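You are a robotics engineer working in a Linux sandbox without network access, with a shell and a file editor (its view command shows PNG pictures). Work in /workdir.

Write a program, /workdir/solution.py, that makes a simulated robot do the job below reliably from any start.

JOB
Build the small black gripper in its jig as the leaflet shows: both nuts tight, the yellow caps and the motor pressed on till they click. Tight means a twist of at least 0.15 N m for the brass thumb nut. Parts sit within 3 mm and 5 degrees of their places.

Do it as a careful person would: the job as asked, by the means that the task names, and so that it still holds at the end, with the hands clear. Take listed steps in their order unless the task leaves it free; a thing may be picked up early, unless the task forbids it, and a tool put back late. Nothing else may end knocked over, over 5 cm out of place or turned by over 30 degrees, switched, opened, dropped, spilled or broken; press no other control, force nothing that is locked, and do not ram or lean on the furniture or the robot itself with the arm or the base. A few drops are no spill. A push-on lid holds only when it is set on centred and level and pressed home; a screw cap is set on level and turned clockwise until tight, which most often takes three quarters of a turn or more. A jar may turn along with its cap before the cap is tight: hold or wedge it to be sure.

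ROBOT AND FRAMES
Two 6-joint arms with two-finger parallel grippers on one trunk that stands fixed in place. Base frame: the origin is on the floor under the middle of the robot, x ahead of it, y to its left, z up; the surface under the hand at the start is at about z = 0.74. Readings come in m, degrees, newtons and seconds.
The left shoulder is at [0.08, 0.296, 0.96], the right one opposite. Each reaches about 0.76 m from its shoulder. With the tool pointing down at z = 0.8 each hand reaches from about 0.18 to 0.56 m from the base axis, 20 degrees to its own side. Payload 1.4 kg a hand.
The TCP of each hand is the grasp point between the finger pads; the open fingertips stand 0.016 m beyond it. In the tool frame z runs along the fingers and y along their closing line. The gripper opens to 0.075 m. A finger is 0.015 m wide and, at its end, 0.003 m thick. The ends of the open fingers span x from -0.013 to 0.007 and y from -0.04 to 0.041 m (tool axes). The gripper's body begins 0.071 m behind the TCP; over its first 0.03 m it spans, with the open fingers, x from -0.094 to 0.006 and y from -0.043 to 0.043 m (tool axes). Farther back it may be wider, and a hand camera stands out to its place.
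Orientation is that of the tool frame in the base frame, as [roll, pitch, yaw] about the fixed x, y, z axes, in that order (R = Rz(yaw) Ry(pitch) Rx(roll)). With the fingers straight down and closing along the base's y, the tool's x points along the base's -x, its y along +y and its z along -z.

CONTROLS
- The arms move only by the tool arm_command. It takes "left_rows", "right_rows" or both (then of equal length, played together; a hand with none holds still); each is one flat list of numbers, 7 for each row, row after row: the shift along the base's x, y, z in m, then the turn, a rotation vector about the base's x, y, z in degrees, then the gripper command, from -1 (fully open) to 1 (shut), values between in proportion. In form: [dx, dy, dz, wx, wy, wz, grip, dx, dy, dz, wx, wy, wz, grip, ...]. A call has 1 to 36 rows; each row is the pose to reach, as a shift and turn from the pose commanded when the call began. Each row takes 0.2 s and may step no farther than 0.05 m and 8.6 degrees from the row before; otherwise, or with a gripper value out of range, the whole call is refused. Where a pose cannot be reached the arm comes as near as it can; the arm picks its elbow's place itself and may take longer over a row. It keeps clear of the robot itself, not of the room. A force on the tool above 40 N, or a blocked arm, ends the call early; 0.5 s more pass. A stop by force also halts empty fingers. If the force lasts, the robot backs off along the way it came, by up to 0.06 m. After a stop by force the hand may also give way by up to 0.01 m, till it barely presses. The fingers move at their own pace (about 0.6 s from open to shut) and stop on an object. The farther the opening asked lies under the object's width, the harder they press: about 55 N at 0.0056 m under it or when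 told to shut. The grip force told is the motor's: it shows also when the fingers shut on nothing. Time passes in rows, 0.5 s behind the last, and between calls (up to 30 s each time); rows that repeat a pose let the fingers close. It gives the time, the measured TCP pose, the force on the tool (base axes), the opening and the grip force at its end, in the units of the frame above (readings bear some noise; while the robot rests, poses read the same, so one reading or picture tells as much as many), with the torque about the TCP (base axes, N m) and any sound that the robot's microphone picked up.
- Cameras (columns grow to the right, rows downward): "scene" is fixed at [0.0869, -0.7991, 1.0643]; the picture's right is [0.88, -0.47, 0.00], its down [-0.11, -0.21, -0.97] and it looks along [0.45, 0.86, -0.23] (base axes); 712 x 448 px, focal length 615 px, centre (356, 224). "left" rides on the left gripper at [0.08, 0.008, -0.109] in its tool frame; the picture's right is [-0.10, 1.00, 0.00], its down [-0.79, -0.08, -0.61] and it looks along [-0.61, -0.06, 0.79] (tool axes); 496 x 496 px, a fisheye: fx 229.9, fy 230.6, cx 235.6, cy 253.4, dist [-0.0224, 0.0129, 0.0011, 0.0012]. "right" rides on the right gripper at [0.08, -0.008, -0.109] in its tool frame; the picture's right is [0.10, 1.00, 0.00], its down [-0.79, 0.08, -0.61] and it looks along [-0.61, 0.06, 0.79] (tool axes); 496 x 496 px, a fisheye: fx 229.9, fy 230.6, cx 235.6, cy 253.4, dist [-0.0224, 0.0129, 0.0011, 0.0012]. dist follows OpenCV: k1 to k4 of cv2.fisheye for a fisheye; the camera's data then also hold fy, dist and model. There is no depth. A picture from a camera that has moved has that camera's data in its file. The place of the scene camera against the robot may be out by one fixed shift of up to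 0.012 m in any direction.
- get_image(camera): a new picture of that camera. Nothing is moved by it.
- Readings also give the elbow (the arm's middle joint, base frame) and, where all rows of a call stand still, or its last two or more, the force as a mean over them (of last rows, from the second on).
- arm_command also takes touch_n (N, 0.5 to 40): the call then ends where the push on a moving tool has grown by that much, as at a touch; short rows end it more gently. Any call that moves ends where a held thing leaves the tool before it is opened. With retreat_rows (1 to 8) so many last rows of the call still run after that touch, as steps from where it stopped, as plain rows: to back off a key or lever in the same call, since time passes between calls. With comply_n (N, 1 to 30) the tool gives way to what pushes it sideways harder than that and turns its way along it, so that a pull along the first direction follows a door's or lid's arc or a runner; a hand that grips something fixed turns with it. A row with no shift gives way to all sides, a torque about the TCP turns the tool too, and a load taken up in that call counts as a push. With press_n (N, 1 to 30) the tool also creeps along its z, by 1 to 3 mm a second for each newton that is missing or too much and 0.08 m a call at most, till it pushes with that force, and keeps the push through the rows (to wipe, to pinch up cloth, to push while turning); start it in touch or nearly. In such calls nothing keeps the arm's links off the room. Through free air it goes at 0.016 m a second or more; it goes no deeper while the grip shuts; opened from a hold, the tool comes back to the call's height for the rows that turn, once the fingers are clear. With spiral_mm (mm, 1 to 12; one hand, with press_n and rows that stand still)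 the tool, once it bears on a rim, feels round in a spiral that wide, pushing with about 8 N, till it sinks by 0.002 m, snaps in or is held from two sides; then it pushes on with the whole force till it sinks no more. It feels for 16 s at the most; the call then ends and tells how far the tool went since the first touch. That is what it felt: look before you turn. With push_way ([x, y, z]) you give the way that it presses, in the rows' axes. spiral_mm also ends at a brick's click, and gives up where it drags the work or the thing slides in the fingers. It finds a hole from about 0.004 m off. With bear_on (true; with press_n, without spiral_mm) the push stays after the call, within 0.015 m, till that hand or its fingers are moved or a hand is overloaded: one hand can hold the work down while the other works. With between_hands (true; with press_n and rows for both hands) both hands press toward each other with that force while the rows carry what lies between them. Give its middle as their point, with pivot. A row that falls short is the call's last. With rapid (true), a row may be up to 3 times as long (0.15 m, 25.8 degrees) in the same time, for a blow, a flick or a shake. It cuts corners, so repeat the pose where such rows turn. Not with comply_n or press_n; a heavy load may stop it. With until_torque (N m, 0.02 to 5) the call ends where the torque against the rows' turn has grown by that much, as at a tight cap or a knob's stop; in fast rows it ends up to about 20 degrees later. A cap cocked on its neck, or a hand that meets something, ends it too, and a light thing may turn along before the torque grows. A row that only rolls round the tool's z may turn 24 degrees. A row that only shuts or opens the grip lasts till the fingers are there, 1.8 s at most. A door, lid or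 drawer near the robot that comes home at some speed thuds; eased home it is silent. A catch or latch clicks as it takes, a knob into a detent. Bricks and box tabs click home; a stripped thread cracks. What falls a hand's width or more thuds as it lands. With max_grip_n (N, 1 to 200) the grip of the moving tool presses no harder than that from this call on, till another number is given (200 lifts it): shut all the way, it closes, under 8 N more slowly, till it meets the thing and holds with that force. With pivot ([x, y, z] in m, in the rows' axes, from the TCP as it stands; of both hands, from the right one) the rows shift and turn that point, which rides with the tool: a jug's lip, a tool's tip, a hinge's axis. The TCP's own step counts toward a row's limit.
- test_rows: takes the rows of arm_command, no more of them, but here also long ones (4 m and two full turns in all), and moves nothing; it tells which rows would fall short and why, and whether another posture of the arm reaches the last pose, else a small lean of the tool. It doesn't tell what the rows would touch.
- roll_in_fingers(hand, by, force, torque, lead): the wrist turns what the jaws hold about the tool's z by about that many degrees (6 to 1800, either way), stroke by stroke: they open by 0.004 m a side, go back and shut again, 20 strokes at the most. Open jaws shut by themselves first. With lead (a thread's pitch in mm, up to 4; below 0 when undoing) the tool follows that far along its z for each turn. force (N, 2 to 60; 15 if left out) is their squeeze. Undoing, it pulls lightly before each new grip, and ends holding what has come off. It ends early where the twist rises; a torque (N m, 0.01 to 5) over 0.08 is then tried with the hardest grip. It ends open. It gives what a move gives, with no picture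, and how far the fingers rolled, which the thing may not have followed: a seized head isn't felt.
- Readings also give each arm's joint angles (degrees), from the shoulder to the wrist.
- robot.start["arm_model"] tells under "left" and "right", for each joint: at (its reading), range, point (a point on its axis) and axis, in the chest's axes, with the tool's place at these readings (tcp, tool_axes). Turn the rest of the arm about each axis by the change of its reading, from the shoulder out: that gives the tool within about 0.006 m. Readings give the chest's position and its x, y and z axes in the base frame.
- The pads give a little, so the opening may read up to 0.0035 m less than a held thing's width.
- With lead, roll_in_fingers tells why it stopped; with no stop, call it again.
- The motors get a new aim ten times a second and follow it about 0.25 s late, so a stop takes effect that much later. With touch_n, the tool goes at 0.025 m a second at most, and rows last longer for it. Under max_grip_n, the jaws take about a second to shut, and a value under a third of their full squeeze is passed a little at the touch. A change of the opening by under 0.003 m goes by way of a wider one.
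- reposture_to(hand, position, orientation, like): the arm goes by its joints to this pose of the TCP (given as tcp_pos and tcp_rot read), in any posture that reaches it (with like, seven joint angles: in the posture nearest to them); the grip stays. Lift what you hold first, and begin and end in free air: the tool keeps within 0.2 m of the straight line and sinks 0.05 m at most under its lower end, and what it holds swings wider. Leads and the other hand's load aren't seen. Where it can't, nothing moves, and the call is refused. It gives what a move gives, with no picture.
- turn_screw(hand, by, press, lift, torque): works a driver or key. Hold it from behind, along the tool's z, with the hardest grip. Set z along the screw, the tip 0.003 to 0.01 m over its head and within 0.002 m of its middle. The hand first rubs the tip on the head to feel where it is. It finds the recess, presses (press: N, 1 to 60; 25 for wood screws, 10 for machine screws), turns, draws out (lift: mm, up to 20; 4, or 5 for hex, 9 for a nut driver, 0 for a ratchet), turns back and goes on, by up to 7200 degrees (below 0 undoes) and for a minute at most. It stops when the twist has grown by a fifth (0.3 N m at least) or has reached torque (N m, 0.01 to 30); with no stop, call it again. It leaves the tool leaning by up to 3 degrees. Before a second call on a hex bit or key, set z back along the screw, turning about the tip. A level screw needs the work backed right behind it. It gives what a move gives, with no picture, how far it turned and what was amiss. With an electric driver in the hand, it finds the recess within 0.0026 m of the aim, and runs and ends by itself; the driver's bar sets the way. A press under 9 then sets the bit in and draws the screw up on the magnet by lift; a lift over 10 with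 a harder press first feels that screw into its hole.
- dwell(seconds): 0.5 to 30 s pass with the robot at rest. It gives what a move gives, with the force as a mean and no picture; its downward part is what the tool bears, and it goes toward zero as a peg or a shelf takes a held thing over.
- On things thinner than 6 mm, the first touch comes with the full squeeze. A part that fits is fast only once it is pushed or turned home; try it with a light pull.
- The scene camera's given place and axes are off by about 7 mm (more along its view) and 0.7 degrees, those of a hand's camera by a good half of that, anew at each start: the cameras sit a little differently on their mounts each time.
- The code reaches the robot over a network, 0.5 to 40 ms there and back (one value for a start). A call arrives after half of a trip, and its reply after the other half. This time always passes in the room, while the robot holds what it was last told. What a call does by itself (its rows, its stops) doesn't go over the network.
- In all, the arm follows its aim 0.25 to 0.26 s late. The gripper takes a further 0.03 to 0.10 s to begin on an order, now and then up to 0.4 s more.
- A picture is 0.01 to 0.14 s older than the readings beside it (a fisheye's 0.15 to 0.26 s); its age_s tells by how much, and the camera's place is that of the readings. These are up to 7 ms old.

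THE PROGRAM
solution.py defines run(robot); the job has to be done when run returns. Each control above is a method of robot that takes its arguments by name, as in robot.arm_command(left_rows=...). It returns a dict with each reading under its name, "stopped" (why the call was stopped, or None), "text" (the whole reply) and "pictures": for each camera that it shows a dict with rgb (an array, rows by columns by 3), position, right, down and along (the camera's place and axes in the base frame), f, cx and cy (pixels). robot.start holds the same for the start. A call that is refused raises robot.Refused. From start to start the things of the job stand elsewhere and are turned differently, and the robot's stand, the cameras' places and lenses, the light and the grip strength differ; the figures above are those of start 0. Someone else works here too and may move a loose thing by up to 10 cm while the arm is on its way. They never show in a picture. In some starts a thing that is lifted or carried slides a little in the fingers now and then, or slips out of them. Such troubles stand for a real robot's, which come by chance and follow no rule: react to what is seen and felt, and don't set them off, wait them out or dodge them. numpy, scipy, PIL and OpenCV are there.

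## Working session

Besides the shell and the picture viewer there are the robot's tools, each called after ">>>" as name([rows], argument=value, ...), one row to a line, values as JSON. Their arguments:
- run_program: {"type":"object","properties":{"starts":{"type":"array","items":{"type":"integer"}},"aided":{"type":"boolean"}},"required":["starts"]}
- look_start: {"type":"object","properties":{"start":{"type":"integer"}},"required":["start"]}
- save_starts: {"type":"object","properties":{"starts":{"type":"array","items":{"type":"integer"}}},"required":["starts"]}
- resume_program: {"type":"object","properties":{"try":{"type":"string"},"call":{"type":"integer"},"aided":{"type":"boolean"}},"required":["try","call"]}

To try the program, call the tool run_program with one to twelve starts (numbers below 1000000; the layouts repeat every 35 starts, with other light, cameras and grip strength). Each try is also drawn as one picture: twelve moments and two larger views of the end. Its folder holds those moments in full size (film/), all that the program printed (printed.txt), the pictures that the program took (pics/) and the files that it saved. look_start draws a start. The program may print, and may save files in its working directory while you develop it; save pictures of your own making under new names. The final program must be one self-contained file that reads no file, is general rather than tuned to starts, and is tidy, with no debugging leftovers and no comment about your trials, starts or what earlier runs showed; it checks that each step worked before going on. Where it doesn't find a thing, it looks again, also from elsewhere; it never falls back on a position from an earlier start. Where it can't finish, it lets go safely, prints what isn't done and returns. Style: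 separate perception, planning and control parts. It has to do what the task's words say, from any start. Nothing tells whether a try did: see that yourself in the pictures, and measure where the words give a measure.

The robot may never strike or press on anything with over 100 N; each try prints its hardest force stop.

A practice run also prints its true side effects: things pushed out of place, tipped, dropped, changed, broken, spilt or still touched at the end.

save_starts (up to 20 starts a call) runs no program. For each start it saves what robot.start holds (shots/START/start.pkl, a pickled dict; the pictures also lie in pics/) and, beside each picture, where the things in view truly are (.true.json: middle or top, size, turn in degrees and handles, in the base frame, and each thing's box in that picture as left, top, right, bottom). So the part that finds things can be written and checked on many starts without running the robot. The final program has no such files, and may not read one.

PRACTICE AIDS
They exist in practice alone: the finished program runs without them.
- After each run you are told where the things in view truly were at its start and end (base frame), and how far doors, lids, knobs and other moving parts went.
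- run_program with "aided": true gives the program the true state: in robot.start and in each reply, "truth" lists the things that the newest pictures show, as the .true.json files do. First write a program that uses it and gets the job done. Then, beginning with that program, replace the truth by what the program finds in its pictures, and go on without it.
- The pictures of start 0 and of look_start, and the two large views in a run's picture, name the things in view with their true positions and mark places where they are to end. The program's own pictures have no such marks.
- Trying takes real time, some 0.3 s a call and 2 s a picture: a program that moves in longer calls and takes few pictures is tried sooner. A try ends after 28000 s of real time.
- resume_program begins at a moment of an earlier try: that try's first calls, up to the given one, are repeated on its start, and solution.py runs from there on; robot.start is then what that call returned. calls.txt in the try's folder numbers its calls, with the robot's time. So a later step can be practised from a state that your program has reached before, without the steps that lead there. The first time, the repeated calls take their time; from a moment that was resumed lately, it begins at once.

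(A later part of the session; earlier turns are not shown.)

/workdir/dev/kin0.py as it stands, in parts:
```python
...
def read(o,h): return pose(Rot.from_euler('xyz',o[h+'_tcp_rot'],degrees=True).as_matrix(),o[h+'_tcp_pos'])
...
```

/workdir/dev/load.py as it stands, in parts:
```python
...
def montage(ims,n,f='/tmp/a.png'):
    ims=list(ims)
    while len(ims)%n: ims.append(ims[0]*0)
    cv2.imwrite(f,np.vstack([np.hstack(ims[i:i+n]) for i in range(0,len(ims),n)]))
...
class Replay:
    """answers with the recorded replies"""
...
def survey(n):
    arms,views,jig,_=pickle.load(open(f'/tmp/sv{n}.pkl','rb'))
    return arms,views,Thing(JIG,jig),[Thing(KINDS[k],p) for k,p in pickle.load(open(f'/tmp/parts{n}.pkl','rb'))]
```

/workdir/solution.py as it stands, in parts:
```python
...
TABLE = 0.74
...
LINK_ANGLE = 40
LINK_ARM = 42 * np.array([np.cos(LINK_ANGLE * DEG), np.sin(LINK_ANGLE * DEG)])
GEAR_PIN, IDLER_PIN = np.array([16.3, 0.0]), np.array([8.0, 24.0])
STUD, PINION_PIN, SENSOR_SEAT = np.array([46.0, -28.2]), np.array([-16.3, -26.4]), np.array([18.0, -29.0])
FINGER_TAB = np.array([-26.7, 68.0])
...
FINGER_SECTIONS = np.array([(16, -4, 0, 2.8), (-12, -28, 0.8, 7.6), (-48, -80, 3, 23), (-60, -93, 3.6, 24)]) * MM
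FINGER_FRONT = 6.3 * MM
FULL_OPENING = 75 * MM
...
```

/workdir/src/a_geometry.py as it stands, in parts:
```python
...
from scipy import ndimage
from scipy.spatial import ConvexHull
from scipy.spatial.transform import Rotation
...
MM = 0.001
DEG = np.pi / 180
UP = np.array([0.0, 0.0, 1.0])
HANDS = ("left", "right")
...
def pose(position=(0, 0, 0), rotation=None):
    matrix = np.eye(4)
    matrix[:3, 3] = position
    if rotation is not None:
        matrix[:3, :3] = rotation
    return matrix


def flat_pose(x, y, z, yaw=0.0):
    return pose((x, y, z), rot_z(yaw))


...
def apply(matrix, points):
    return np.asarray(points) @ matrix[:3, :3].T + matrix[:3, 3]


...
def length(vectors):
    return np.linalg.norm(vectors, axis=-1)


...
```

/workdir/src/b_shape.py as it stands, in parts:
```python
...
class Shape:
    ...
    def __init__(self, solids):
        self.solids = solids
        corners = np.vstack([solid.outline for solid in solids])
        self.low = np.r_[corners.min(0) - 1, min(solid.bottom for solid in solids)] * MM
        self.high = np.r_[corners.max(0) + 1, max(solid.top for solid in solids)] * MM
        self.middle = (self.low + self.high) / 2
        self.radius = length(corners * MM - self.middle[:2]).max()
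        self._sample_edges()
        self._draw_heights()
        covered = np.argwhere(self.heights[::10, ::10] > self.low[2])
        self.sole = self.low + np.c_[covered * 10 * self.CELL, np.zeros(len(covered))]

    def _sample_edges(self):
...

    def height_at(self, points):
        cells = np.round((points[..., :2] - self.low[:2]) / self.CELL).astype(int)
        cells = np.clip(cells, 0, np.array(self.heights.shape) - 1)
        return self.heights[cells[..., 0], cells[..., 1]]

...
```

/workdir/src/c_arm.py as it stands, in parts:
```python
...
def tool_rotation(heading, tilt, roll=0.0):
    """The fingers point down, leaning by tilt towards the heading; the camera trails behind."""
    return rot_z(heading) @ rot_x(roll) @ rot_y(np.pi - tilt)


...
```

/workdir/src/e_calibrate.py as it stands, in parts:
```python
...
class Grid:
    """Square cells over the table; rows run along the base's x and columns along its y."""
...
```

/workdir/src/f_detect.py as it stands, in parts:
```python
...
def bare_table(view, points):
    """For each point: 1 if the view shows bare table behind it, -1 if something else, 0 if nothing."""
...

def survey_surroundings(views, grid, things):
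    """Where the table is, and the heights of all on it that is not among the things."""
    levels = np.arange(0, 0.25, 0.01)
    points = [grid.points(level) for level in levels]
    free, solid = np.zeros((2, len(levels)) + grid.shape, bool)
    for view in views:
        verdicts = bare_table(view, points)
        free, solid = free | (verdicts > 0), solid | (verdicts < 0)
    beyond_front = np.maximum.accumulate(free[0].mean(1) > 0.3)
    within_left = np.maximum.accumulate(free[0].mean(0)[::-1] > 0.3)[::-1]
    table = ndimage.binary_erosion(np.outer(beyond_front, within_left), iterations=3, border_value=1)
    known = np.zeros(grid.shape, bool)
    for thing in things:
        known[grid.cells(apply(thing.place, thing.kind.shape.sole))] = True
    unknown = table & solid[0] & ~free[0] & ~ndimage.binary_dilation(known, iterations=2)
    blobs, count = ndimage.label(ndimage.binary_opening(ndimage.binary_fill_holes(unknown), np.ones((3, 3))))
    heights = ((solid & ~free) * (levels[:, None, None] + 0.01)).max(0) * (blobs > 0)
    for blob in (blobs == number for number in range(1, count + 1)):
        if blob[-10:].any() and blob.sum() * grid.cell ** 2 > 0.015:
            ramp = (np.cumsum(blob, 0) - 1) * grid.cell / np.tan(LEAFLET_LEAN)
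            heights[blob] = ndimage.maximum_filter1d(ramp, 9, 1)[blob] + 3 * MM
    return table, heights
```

View /tmp/a.png

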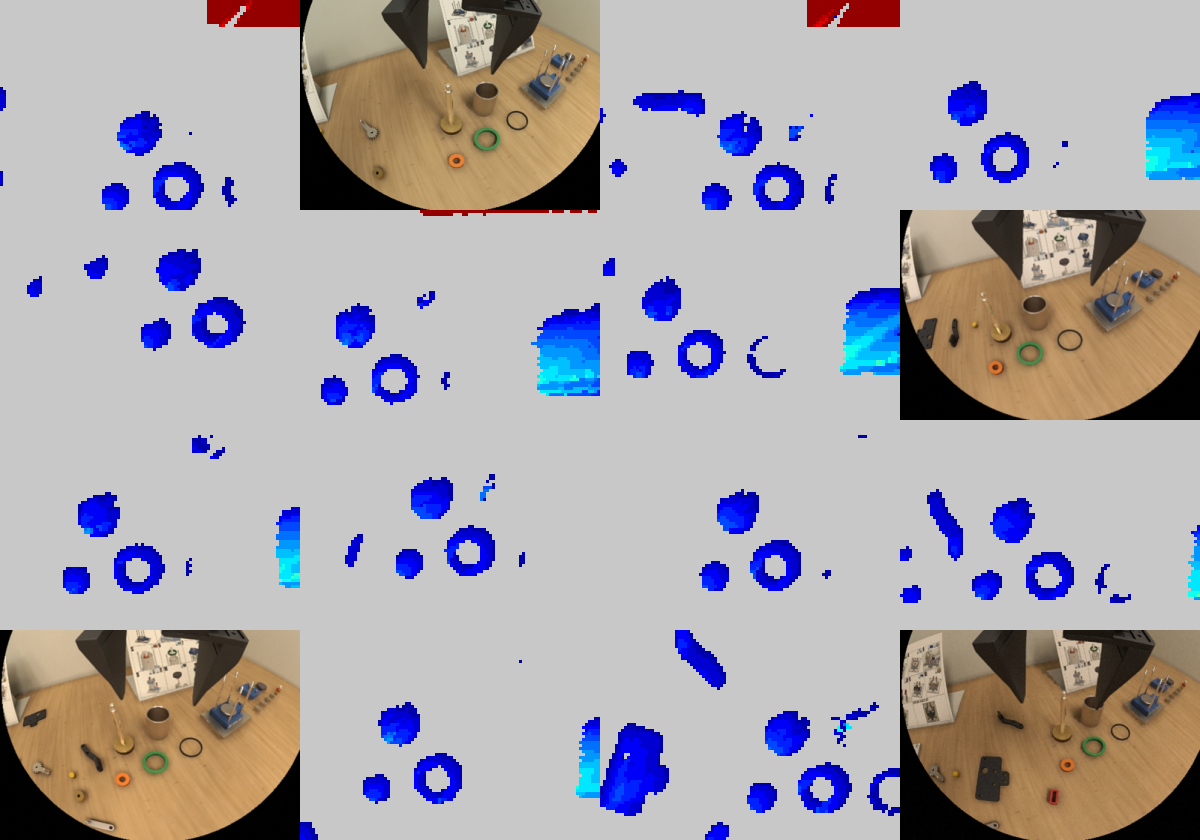

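```bash
cd /workdir && python - <<'E'
s=open('src/f_detect.py').read()
a=s.index("def survey_surroundings(")
s=s[:a]+'''def survey_surroundings(views, grid, things):
    """Where the table is, and the heights of all on it that is not among the things.

    Space is free where some view shows bare table through it. Thin shiny things escape that
    test, so the middle of every broad patch counts as tall. A leaflet is a ramp.
    """
    layers = [grid.points(level) for level in np.arange(0, 0.1, 0.01)]
    free, solid = np.zeros((2, len(layers)) + grid.shape, bool)
    for view in views:
        verdicts = bare_table(view, layers)
        free, solid = free | (verdicts > 0), solid | (verdicts < 0)
    beyond_front = np.maximum.accumulate(free[0].mean(1) > 0.3)
    within_left = np.maximum.accumulate(free[0].mean(0)[::-1] > 0.3)[::-1]
    table = ndimage.binary_erosion(np.outer(beyond_front, within_left), iterations=3, border_value=1)
    known = np.zeros(grid.shape, bool)
    for thing in things:
        known[grid.cells(apply(thing.place, thing.kind.shape.sole))] = True
    unknown = table & solid[0] & ~free[0] & ~ndimage.binary_dilation(known, iterations=2)
    unknown = ndimage.binary_opening(ndimage.binary_closing(unknown), np.ones((2, 2)))
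    heights = np.logical_and.accumulate(~free, 0).sum(0) * 0.01 * unknown
    broad = ndimage.distance_transform_edt(unknown) * grid.cell > 0.021
    heights[ndimage.binary_dilation(broad) | (heights > 0.095)] = 0.2
    blobs, count = ndimage.label(unknown)
    for blob in (blobs == number for number in range(1, count + 1)):
        if blob.sum() * grid.cell ** 2 > 0.02:
            ramp = (np.cumsum(blob, 0) - 1) * grid.cell / np.tan(LEAFLET_LEAN)
            heights[blob] = ndimage.maximum_filter1d(ramp, 9, 1)[blob] + 3 * MM
    return table, heights


'''
open('src/f_detect.py','w').write(s)
E
cat > src/h_terrain.py <<'E'
# ======================================================================================
# Planning: what stands in a hand's way
# ======================================================================================

FINGER_TIP = np.array([(FINGER_FRONT, 0, 16 * MM), (-4 * MM, 0, 16 * MM)])


@functools.lru_cache(maxsize=None)
def hand_points(opening_mm):
    """Points on the fingers, and with some room to spare on the gripper's body and its camera."""
    points = []
    for z in np.array([16, 14, 12, 9, 6, 2, -2, -7, -12, -19, -27, -37, -48]) * MM:
        back, inner, outer = (np.interp(-z, -FINGER_SECTIONS[:, 0], FINGER_SECTIONS[:, i]) for i in (1, 2, 3))
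        across = [side * (opening_mm * MM / 2 + y) for side in (-1, 1) for y in (inner, outer)]
        points += itertools.product(np.linspace(back, FINGER_FRONT, min(8, int(2 + (FINGER_FRONT - back) / (5 * MM)))), across, [z])
    points += itertools.product(np.linspace(-0.1, 0.014, 5), np.linspace(-0.068, 0.068, 9), [-0.05])
    points += itertools.product((-0.1, 0.014), np.linspace(-0.068, 0.068, 9), [-0.072, -0.095])
    points += itertools.product((-0.085, -0.044, -0.003), (-0.04, 0, 0.04), np.linspace(-0.25, -0.12, 6))
    points += itertools.product((0.04, 0.062, 0.08, 0.098), (-0.026, 0, 0.026), (-0.125, -0.097))
    return np.array(points, np.float32)


class Terrain:
    """The heights of all that is on the table in millimetres, widened by several margins."""

    GRID = Grid((0.1, -0.8), (0.95, 0.8), MM)
    COARSE = Grid((0.102, -0.798), (0.95, 0.8), 5 * MM)
    MARGINS = (1, 3, 5)

    def __init__(self, surroundings, things):
        heights = np.clip(surroundings / MM, 0, 255).astype(np.uint8)
        self.heights = cv2.resize(heights, self.GRID.shape[::-1], interpolation=cv2.INTER_NEAREST)
        x, y = self.GRID.axes
        self.heights[np.ix_(x < PEDESTAL_FRONT, abs(y) < PEDESTAL_SIDE)] = PEDESTAL_HEIGHT / MM
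        for thing in things:
            points = apply(thing.place, thing.kind.shape.roof)
            np.maximum.at(self.heights, self.GRID.cells(points), np.clip((points[:, 2] - TABLE) / MM, 1, 255).astype(np.uint8))
        self.layers = [cv2.dilate(self.heights, cv2.getStructuringElement(cv2.MORPH_ELLIPSE, (2 * margin + 1,) * 2))
                       for margin in self.MARGINS]

    def clearance(self, tools, points):
        """For each pose of the tool, how many of the margins its points keep; 0 is a collision."""
        places = points @ np.float32(np.swapaxes(tools[:, :3, :3], 1, 2)) + np.float32(tools[:, None, :3, 3])
        cells, heights = self.GRID.cells(places), np.maximum((places[..., 2] - TABLE) / MM, 0) + 0.5
        return sum((layer[cells] <= heights).all(1).astype(int) for layer in self.layers)

    def room(self, table):
        """For each coarse cell, how far it is to the next thing or to the table's edge."""
        taken = cv2.dilate(self.heights, np.ones((5, 5)))[2::5, 2::5] > 0
        return ndimage.distance_transform_edt(table & ~taken) * self.COARSE.cell


def gap_between_hands(first, second):
    points = hand_points(60)[::3]
    return cKDTree(apply(first, points)).query(apply(second, points))[0].min()


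E
cat > src/i_grasps.py <<'E'
# ======================================================================================
# Planning: the leaflet's steps, and grasps that take a part to its seat
# ======================================================================================


class Step:
    """A part's seat in the jig (mm, degrees), and how far it goes down over its pins."""

    def __init__(self, label, kind, at, level, yaw, depth):
        self.label, self.kind, self.depth = label, kind, depth * MM
        self.seat = flat_pose(*np.multiply(at, MM), level * MM, yaw * DEG)


def leaflet_steps():
    left = np.array([-1, 1])
    knuckle, joint = GEAR_PIN + LINK_ARM, IDLER_PIN + LINK_ARM
    return [
        Step("body", BODY, (0, 0), 0, 0, 5),
        Step("brass gear link", BRASS_LINK, GEAR_PIN * left, 8, 180 - LINK_ANGLE, 12.5),
        Step("steel gear link", STEEL_LINK, GEAR_PIN, 8, LINK_ANGLE, 12.5),
        Step("left idler link", IDLER, IDLER_PIN * left, 8, 180 - LINK_ANGLE, 12.5),
        Step("right idler link", IDLER, IDLER_PIN, 8, LINK_ANGLE, 12.5),
        Step("sensor", SENSOR, SENSOR_SEAT, 8, 0, 6),
        Step("pinion", PINION, PINION_PIN, 8, 0, 7),
        Step("left finger", LEFT_FINGER, knuckle * left, 15, 0, 16),
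        Step("right finger", RIGHT_FINGER, knuckle, 15, 0, 16),
        Step("left front cap", CAP, joint * left, 22, 0, 9),
        Step("left rear cap", CAP, knuckle * left, 22, 0, 9),
        Step("right front cap", CAP, joint, 22, 0, 9),
        Step("right rear cap", CAP, knuckle, 22, 0, 9),
        Step("left pad", PAD, (knuckle + FINGER_TAB) * left, 22, 0, 18),
        Step("right pad", PAD, knuckle + FINGER_TAB, 22, 0, 18),
        Step("cover", COVER, (0, 0), 16, 0, 18),
        Step("left nut", NUT, STUD * left, 22, 0, 12),
        Step("right nut", NUT, STUD, 22, 0, 12),
        Step("motor", MOTOR, PINION_PIN, 22, 0, 8),
    ]


def flats(at, heading, width, level=0, cost=0.0):
    """Holds on two parallel faces: place (mm), heading (degrees), width, finger tips' level, cost."""
    return [(at, heading + turn, width, level, cost) for turn in (0, 180)]


def all_round(at, width, level, cost=0.0, pitch=20, first=0):
    return [(at, heading, width, level, cost) for heading in np.arange(first, first + 360, pitch)]


def mirrored_holds(holds):
    return [((-x, y), 180 - heading, *rest) for (x, y), heading, *rest in holds]


WING_HOLDS = flats((30, -14), 0, 54) + flats((-30, -14), 0, 54)
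PIN_HOLDS = all_round((42, 0), 5.8, 8.5, 0.6)
GEAR_LINK_HOLDS = flats((28, 0), 0, 13) + all_round((0, 0), 34.5, 0, 0.2, 22.5, 5.75) + PIN_HOLDS
FINGER_HOLDS = flats((-4.2, 12), 109.1, 14.8) + flats((-17.5, 37.9), 123.6, 14, cost=0.3) + flats(FINGER_TAB, 90, 6, 9, 0.8)
HOLDS = {
    BODY: WING_HOLDS + flats((0, -51), 90, 29, 3) + flats((0, 22), 90, 34, cost=0.4),
    BRASS_LINK: GEAR_LINK_HOLDS,
    STEEL_LINK: GEAR_LINK_HOLDS,
    IDLER: flats((8, 0), 0, 13) + flats((18, 0), 0, 13, cost=0.1) + PIN_HOLDS,
    SENSOR: flats((0, 0), 0, 14) + flats((0, 0), 90, 24),
    PINION: all_round((0, 0), 8, 9, pitch=18),
    LEFT_FINGER: mirrored_holds(FINGER_HOLDS),
    RIGHT_FINGER: FINGER_HOLDS,
    CAP: all_round((0, 0), 14, 2.5),
    PAD: flats((0, 0), 90, 15, 4) + flats((0, 0), 0, 30, 4, 0.1),
    COVER: WING_HOLDS + flats((0, 22), 90, 34, cost=0.4),
    NUT: all_round((0, 0), 24, 3),
    MOTOR: all_round((0, 0), 25.3, 22),
}
TILTS = np.array([-20, -10, 0, 10, 17, 24, 30, 35, 40, 45, 50]) * DEG
HOVER = 0.05


class Grasp:
    """A hand, and its tool's pose in the part's frame."""

    def __init__(self, hand, hold, tilt):
        at, heading, width, level, cost = hold
        self.hand, self.tilt, self.width, self.level = hand, tilt, width * MM, level * MM
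        self.cost = cost + 0.6 * ((tilt - 8 * DEG) / (40 * DEG)) ** 2
        turn = tool_rotation(heading * DEG, tilt)
        pad = turn @ (1.5 * MM, 0, 12 * MM)
        lowest = (FINGER_TIP @ turn.T)[:, 2].min()
        self.tool = pose(np.r_[np.multiply(at, MM) - pad[:2], self.level - lowest], turn)

    def opening(self, spare):
        return min(self.width + spare, FULL_OPENING)


@functools.lru_cache(maxsize=None)
def grasps_of(kind):
    """All grasps in which the hand keeps clear of the rest of the part."""
    grasps = [Grasp(hand, hold, tilt) for hand in HANDS for hold in HOLDS[kind] for tilt in TILTS]
    places = [apply(grasp.tool, hand_points(round(grasp.width / MM) + 2)) for grasp in grasps]
    return [grasp for grasp, points in zip(grasps, places) if (kind.shape.height_at(points) <= points[:, 2] + 0.5 * MM).all()]


def alike(kind, place):
    """All poses in which a part of the kind looks the same as at the place."""
    return [place @ flat_pose(0, 0, 0, yaw) for yaw in np.arange(0, 2 * np.pi - 1e-6, kind.period or 20 * DEG)]


def grasp_costs(arms, terrain, grasps, places, spare):
    """The cost of each grasp (columns) on the part at each place (rows); infinite if impossible."""
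    tools = np.array(places)[:, None] @ np.array([grasp.tool for grasp in grasps])
    costs = np.full(tools.shape[:2], np.inf)
    for hand, opening in {(grasp.hand, grasp.opening(spare)) for grasp in grasps}:
        group = np.flatnonzero([(grasp.hand, grasp.opening(spare)) == (hand, opening) for grasp in grasps])
        leeway = np.minimum(arms[hand].leeway(tools[:, group]), arms[hand].leeway(pose(HOVER * UP) @ tools[:, group]))
        rows, columns = np.nonzero(leeway > 3 * DEG)
        clearance = terrain.clearance(tools[rows, group[columns]], hand_points(round(opening / MM)))
        costs[rows, group[columns]] = (np.array([np.inf, 1.0, 0.3, 0.0])[clearance]
                                       + np.maximum(1 - leeway[rows, columns] / (25 * DEG), 0) ** 2)
    return costs + [grasp.cost for grasp in grasps]


def resting_spots(terrain, table, part):
    """Free spots across the table where the part can be put down to be taken anew."""
    room, places = terrain.room(table), terrain.COARSE.places
    need, spots = part.kind.shape.radius + 8 * MM, []
    for wish in ((0.33, 0.0), (0.38, 0.17), (0.38, -0.17), (0.4, 0.33), (0.4, -0.33)):
        liking = np.where(room > need, np.minimum(room - need, 0.025) - 0.25 * length(places - wish), -np.inf)
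        if liking.max() > -0.04:
            spots.append(places.reshape(-1, 2)[liking.argmax()])
    return spots


class Transfer:
    """One carry: the grasp, and the part's pose before and after."""

    def __init__(self, grasp, source, goal, final):
        self.grasp, self.source, self.goal, self.final = grasp, source, goal, final


def plan_transfer(arms, terrain, table, part, seat, avoid=()):
    """The cost of the best way to the seat, by way of the table if need be, and its first carry."""
    kind, grasps = part.kind, grasps_of(part.kind)
    stops = [alike(kind, part.place), alike(kind, seat)]
    tables = [grasp_costs(arms, terrain, grasps, places, spare) for places, spare in zip(stops, (14 * MM, 6 * MM))]
    tables[0] += [1.5 * list(avoid).count(grasp) for grasp in grasps]
    tables[1] *= 2
    if (tables[0].min(0) + tables[1].min(0)).min() > tables[0].min() + tables[1].min() + 1:
        for spot in resting_spots(terrain, table, part):
            for yaw in np.arange(0, kind.period or 1e-6, 30 * DEG):
                stops.append(alike(kind, flat_pose(*spot, TABLE, yaw) @ pose(-kind.shape.middle * (1, 1, 0))))
                tables.append(grasp_costs(arms, terrain, grasps, stops[-1][::5] if len(stops[-1]) > 2 else stops[-1], 14 * MM))
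    costs = np.array([table.min(0) for table in tables])
    carries = np.array([(row + costs).min(1) for row in costs]) + 1
    np.fill_diagonal(carries, np.inf)
    to_go = np.where(np.arange(len(stops)) == 1, 0, np.inf)
    for _ in range(3):
        to_go = np.minimum(to_go, (carries + to_go).min(1))
    stop = (carries[0] + to_go).argmin()
    chosen = (costs[0] + costs[stop]).argmin()
    source, goal = (stops[i][tables[i][:, chosen].argmin()] for i in (0, stop))
    return carries[0, stop] + to_go[stop], Transfer(grasps[chosen], source, goal, stop == 1)


E
python - <<'E'
s=open('/workdir/src/i_grasps.py').read()
s=s.replace("stops[-1][::5] if len(stops[-1]) > 2 else stops[-1]","stops[-1]")
s=s.replace("PINION: all_round((0, 0), 8, 9, pitch=18)","PINION: [((0, 0), heading, 8, 9, 0) for heading in (0, 18)]")
s=s.replace("CAP: all_round((0, 0), 14, 2.5)","CAP: [((0, 0), 0, 14, 2.5, 0)]").replace("NUT: all_round((0, 0), 24, 3)","NUT: [((0, 0), 0, 24, 3, 0)]").replace("MOTOR: all_round((0, 0), 25.3, 22)","MOTOR: [((0, 0), 0, 25.3, 22, 0)]")
open('/workdir/src/i_grasps.py','w').write(s)
s=open('/workdir/src/b_shape.py').read()
s=s.replace('''        covered = np.argwhere(self.heights[::10, ::10] > self.low[2])
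        self.sole = self.low + np.c_[covered * 10 * self.CELL, np.zeros(len(covered))]
''','''        self.roof, self.sole = self._top_points(3), self._top_points(10) * (1, 1, 0)
''').replace('''    def height_at(''','''    def _top_points(self, stride):
        heights = self.heights[::stride, ::stride]
        covered = heights > self.low[2]
        return np.c_[self.low[:2] + np.argwhere(covered) * stride * self.CELL, heights[covered]]

    def height_at(''')
open('/workdir/src/b_shape.py','w').write(s)
s=open('/workdir/src/a_geometry.py').read().replace("import ConvexHull","import ConvexHull, cKDTree");open('/workdir/src/a_geometry.py','w').write(s)
E
cat > dev/t_plan.py <<'E'
exec(open('/workdir/dev/load.py').read())
import os
for n in map(int,sys.argv[1:]):
    arms,views,jig,P=survey(n)
    tb,h=survey_surroundings(views[:12],Terrain.COARSE,P+[jig]);built=[jig];t=time.time();out=[]
    for st in leaflet_steps():
        seat=jig.place@st.seat;txt=''
        for k in range(4):
            opts=[(*plan_transfer(arms,Terrain(h,built+[q for q in P if q is not p]),tb,p,seat),p) for p in P if p.kind is st.kind]
            c,tr,p=min(opts,key=lambda o:o[0])
            if not np.isfinite(c): txt+='XXX';break
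            g=tr.grasp;txt+='%s%d/%d%s'%(g.hand[0].upper(),round(g.width/MM),round(g.tilt/DEG),'' if tr.final else '>');p.place=tr.goal
            if k==0:c0=c
            if tr.final: break
        p.place=seat;P.remove(p);built.append(p);out.append('%s %s(%.0f)'%(st.kind.name[:3],txt,c0))
    print(n,'%.0fs'%(time.time()-t),jig.place[:2,3],' '.join(out))
E
python dev/t_plan.py 0 36 37 41 42 43 47 48 50 51 52 54
```

```text
0 1s [ 0.48 -0.01] bod L54/10>L29/10(2) bra L6/17(3) ste R6/17(3) idl L6/24(3) idl R6/17(3) sen R24/10(2) pin L8/10(1) lef R15/10>L15/17(2) rig R15/17(1) cap L14/24(1) cap L14/17(1) cap R14/17(1) cap R14/17(1) pad L15/35(2) pad R15/30(2) cov L54/10(2) nut R24/17(1) nut R24/10(1) mot L25/17(1)
36 1s [ 0.48 -0.02] bod L29/10(1) bra L34/17(2) ste R6/17(3) idl L6/24(3) idl R6/17(4) sen L24/17(2) pin L8/0(2) lef L14/35>L15/17(3) rig R15/17(1) cap L14/24(1) cap L14/17(1) cap R14/17(1) cap L14/30(2) pad L15/35(2) pad R15/30(2) cov R54/0>R54/10(2) nut R24/17(1) nut R24/10(1) mot L25/10(1)
37 2s [0.52 0.08] bod L29/10(1) bra L34/30(2) ste R6/35(4) idl L6/17(3) idl L13/10>L6/24(4) sen L24/10(2) pin L8/10(1) lef XXX(1) rig L15/30(2) cap L14/24(1) cap L14/17(1) cap L14/24(1) cap L14/24(1) pad L15/30(2) pad R15/30>L15/35(3) cov R54/10>L54/10(2) nut L24/10(1) nut R24/30(2) mot L25/10(1)
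41 2s [ 0.57 -0.07] bod L29/35(2) bra L6/40(4) ste R6/24(3) idl R6/40(4) idl R6/30(3) sen L24/10>R24/17(3) pin L8/30(2) lef L15/50>R15/45(5) rig R15/10>R15/30(3) cap R14/40(2) cap R14/35(2) cap L14/10>R14/30(3) cap L14/24>R14/24(3) pad R15/50(3) pad R15/50(3) cov R54/40(2) nut R24/24(1) nut R24/24(1) mot L25/35(2)
42 2s [0.48 0.1 ] bod L29/10(1) bra L34/30>R34/30(4) ste L6/17(3) idl L6/10(3) idl R6/35(4) sen L24/30(2) pin L8/10(1) lef L15/24(1) rig R15/30(2) cap L14/10(1) cap L14/10(1) cap L14/17(1) cap R14/24(1) pad L15/24(1) pad L15/24(2) cov R54/24(2) nut L24/17(1) nut R24/50(3) mot L25/10(1)
43 3s [0.53 0.09] bod L29/10(1) bra L13/10>L34/30(3) ste R6/35(4) idl L6/24(3) idl L6/40(4) sen L24/17(2) pin L8/10(1) lef XXX(1) rig R15/24>L15/35(3) cap L14/24(1) cap L14/17(1) cap L14/30(2) cap R14/35(2) pad L15/35(2) pad L15/40(2) cov R54/17>L54/10(2) nut R24/35(2) nut R24/40(2) mot L25/17(1)
47 2s [0.52 0.04] bod L54/35>L29/10(3) bra L13/24>R34/30(3) ste R6/24(3) idl L6/24(3) idl R6/30(3) sen L24/17(2) pin L8/10(1) lef L15/45(3) rig R14/40>R15/30(4) cap L14/24(1) cap L14/17(1) cap R14/30(2) cap R14/30(2) pad L15/35(2) pad L15/40(2) cov L54/10(1) nut L24/10(1) nut R24/30(2) mot L25/17(1)
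48 2s [ 0.54 -0.01] bod L29/30(2) bra L34/30(3) ste R6/30(4) idl R6/40(4) idl L6/40(4) sen R24/17(2) pin L8/17(1) lef L15/30(2) rig XXX(2) cap L14/30(2) cap L14/24(1) cap R14/30(2) cap R14/24(1) pad L15/45(3) pad XXX(3) cov R54/35(2) nut L24/17(1) nut R24/17(1) mot L25/24(1)
50 2s [ 0.53 -0.01] bod L29/17(1) bra L6/40(4) ste R6/24(3) idl L6/30(3) idl L13/10>R6/30(4) sen L24/24(2) pin L8/17(1) lef XXX(1) rig R15/24(1) cap L14/30(2) cap L14/24(1) cap R14/30(2) cap R14/40(3) pad L15/45(3) pad R30/45>R15/40(4) cov R54/17>R54/30(3) nut L24/17(1) nut L24/45(3) mot L25/17(1)
51 2s [0.53 0.02] bod L54/24>L29/17(2) bra L34/35(2) ste R6/24(3) idl L6/30(3) idl R13/10>R6/30(4) sen R24/24(2) pin L8/17(1) lef L15/24(1) rig R15/10>R15/30(3) cap L14/30(2) cap L14/24(1) cap R14/30(2) cap R14/24(1) pad L15/10>L15/40(3) pad R15/45(3) cov R34/45>R54/35(5) nut L24/17(1) nut R24/17(1) mot L25/17(1)
52 3s [0.53 0.04] bod L29/10(1) bra R13/10>L34/24(3) ste R13/50>R6/24(6) idl L13/40>L6/24(5) idl R6/35(4) sen L24/17(2) pin L8/30(2) lef L15/10>L15/24(2) rig R15/0>R15/30(3) cap L14/24(1) cap L14/24(1) cap R14/30(2) cap R14/24(2) pad L15/35(2) pad R15/10>L15/40(4) cov R54/40(2) nut R24/30(2) nut R24/17(1) mot L25/17(1)
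54 2s [ 0.53 -0.08] bod L29/24(1) bra L34/35>R34/17(4) ste R6/17(3) idl R6/30(3) idl L6/50(5) sen L14/17>R24/10(3) pin R8/10(1) lef L15/35(2) rig R6/40>R15/17(5) cap R14/30(2) cap R14/24(1) cap L14/10>R14/24(2) cap L14/10>R14/17(2) pad R15/40(2) pad L15/10>R15/35(3) cov R54/10(1) nut R24/17(1) nut R24/24(1) mot L25/30(2)
```

```bash
cd /workdir && cat > /tmp/t.py <<'E'
exec(open('/workdir/dev/load.py').read())
ims=[]
for n in (0,36,37,41,42,43,47,48,50,51,52,54):
    arms,views,jig,P=survey(n);p=Replay(f'008_start{n}').start['pictures']['scene']
    R=np.c_[p['right'],p['down'],p['along']];q=(jig.middle-p['position'])@R;px=q[:2]/q[2]*p['f']+(p['cx'],p['cy'])
    print(n,np.round(p['position'],2),round(p['f']),'mm/px %.2f'%(length(q)/p['f']*1000),'elev %.0f'%(np.arcsin((p['position'][2]-.76)/length(q))/DEG),px.round(),list(p.keys()) if n==0 else '')
    ims.append(cv2.resize(cv2.getRectSubPix(np.asarray(p['rgb'])[...,::-1].copy(),(200,110),tuple(px)),None,fx=2,fy=2,interpolation=2))
montage(ims,3)
E
python /tmp/t.py
```

```text
0 [ 0.09 -0.8   1.06] 615 mm/px 1.52 elev 19 [353. 288.] ['position', 'right', 'down', 'along', 'f', 'cx', 'cy', 'age_s', 'rgb']
36 [ 0.22 -0.34  1.8 ] 543 mm/px 2.08 elev 67 [392. 203.] 
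37 [ 0.35 -0.57  1.67] 384 mm/px 2.97 elev 53 [393. 213.] 
41 [ 0.23 -0.4   1.83] 558 mm/px 2.12 elev 65 [419. 223.] 
42 [-0.02  0.82  1.46] 615 mm/px 1.85 elev 38 [377. 229.] 
43 [ 0.15 -0.49  1.7 ] 424 mm/px 2.79 elev 53 [373. 201.] 
47 [0.29 0.43 1.79] 498 mm/px 2.28 elev 65 [331. 207.] 
48 [ 0.39 -0.81  1.38] 478 mm/px 2.16 elev 37 [326. 219.] 
50 [0.06 1.   1.72] 615 mm/px 2.40 elev 40 [382. 224.] 
51 [0.3  0.71 1.55] 447 mm/px 2.43 elev 47 [351. 192.] 
52 [ 0.17 -0.54  1.62] 390 mm/px 2.84 elev 51 [379. 205.] 
54 [0.35 0.74 1.5 ] 493 mm/px 2.29 elev 41 [303. 215.] 
```

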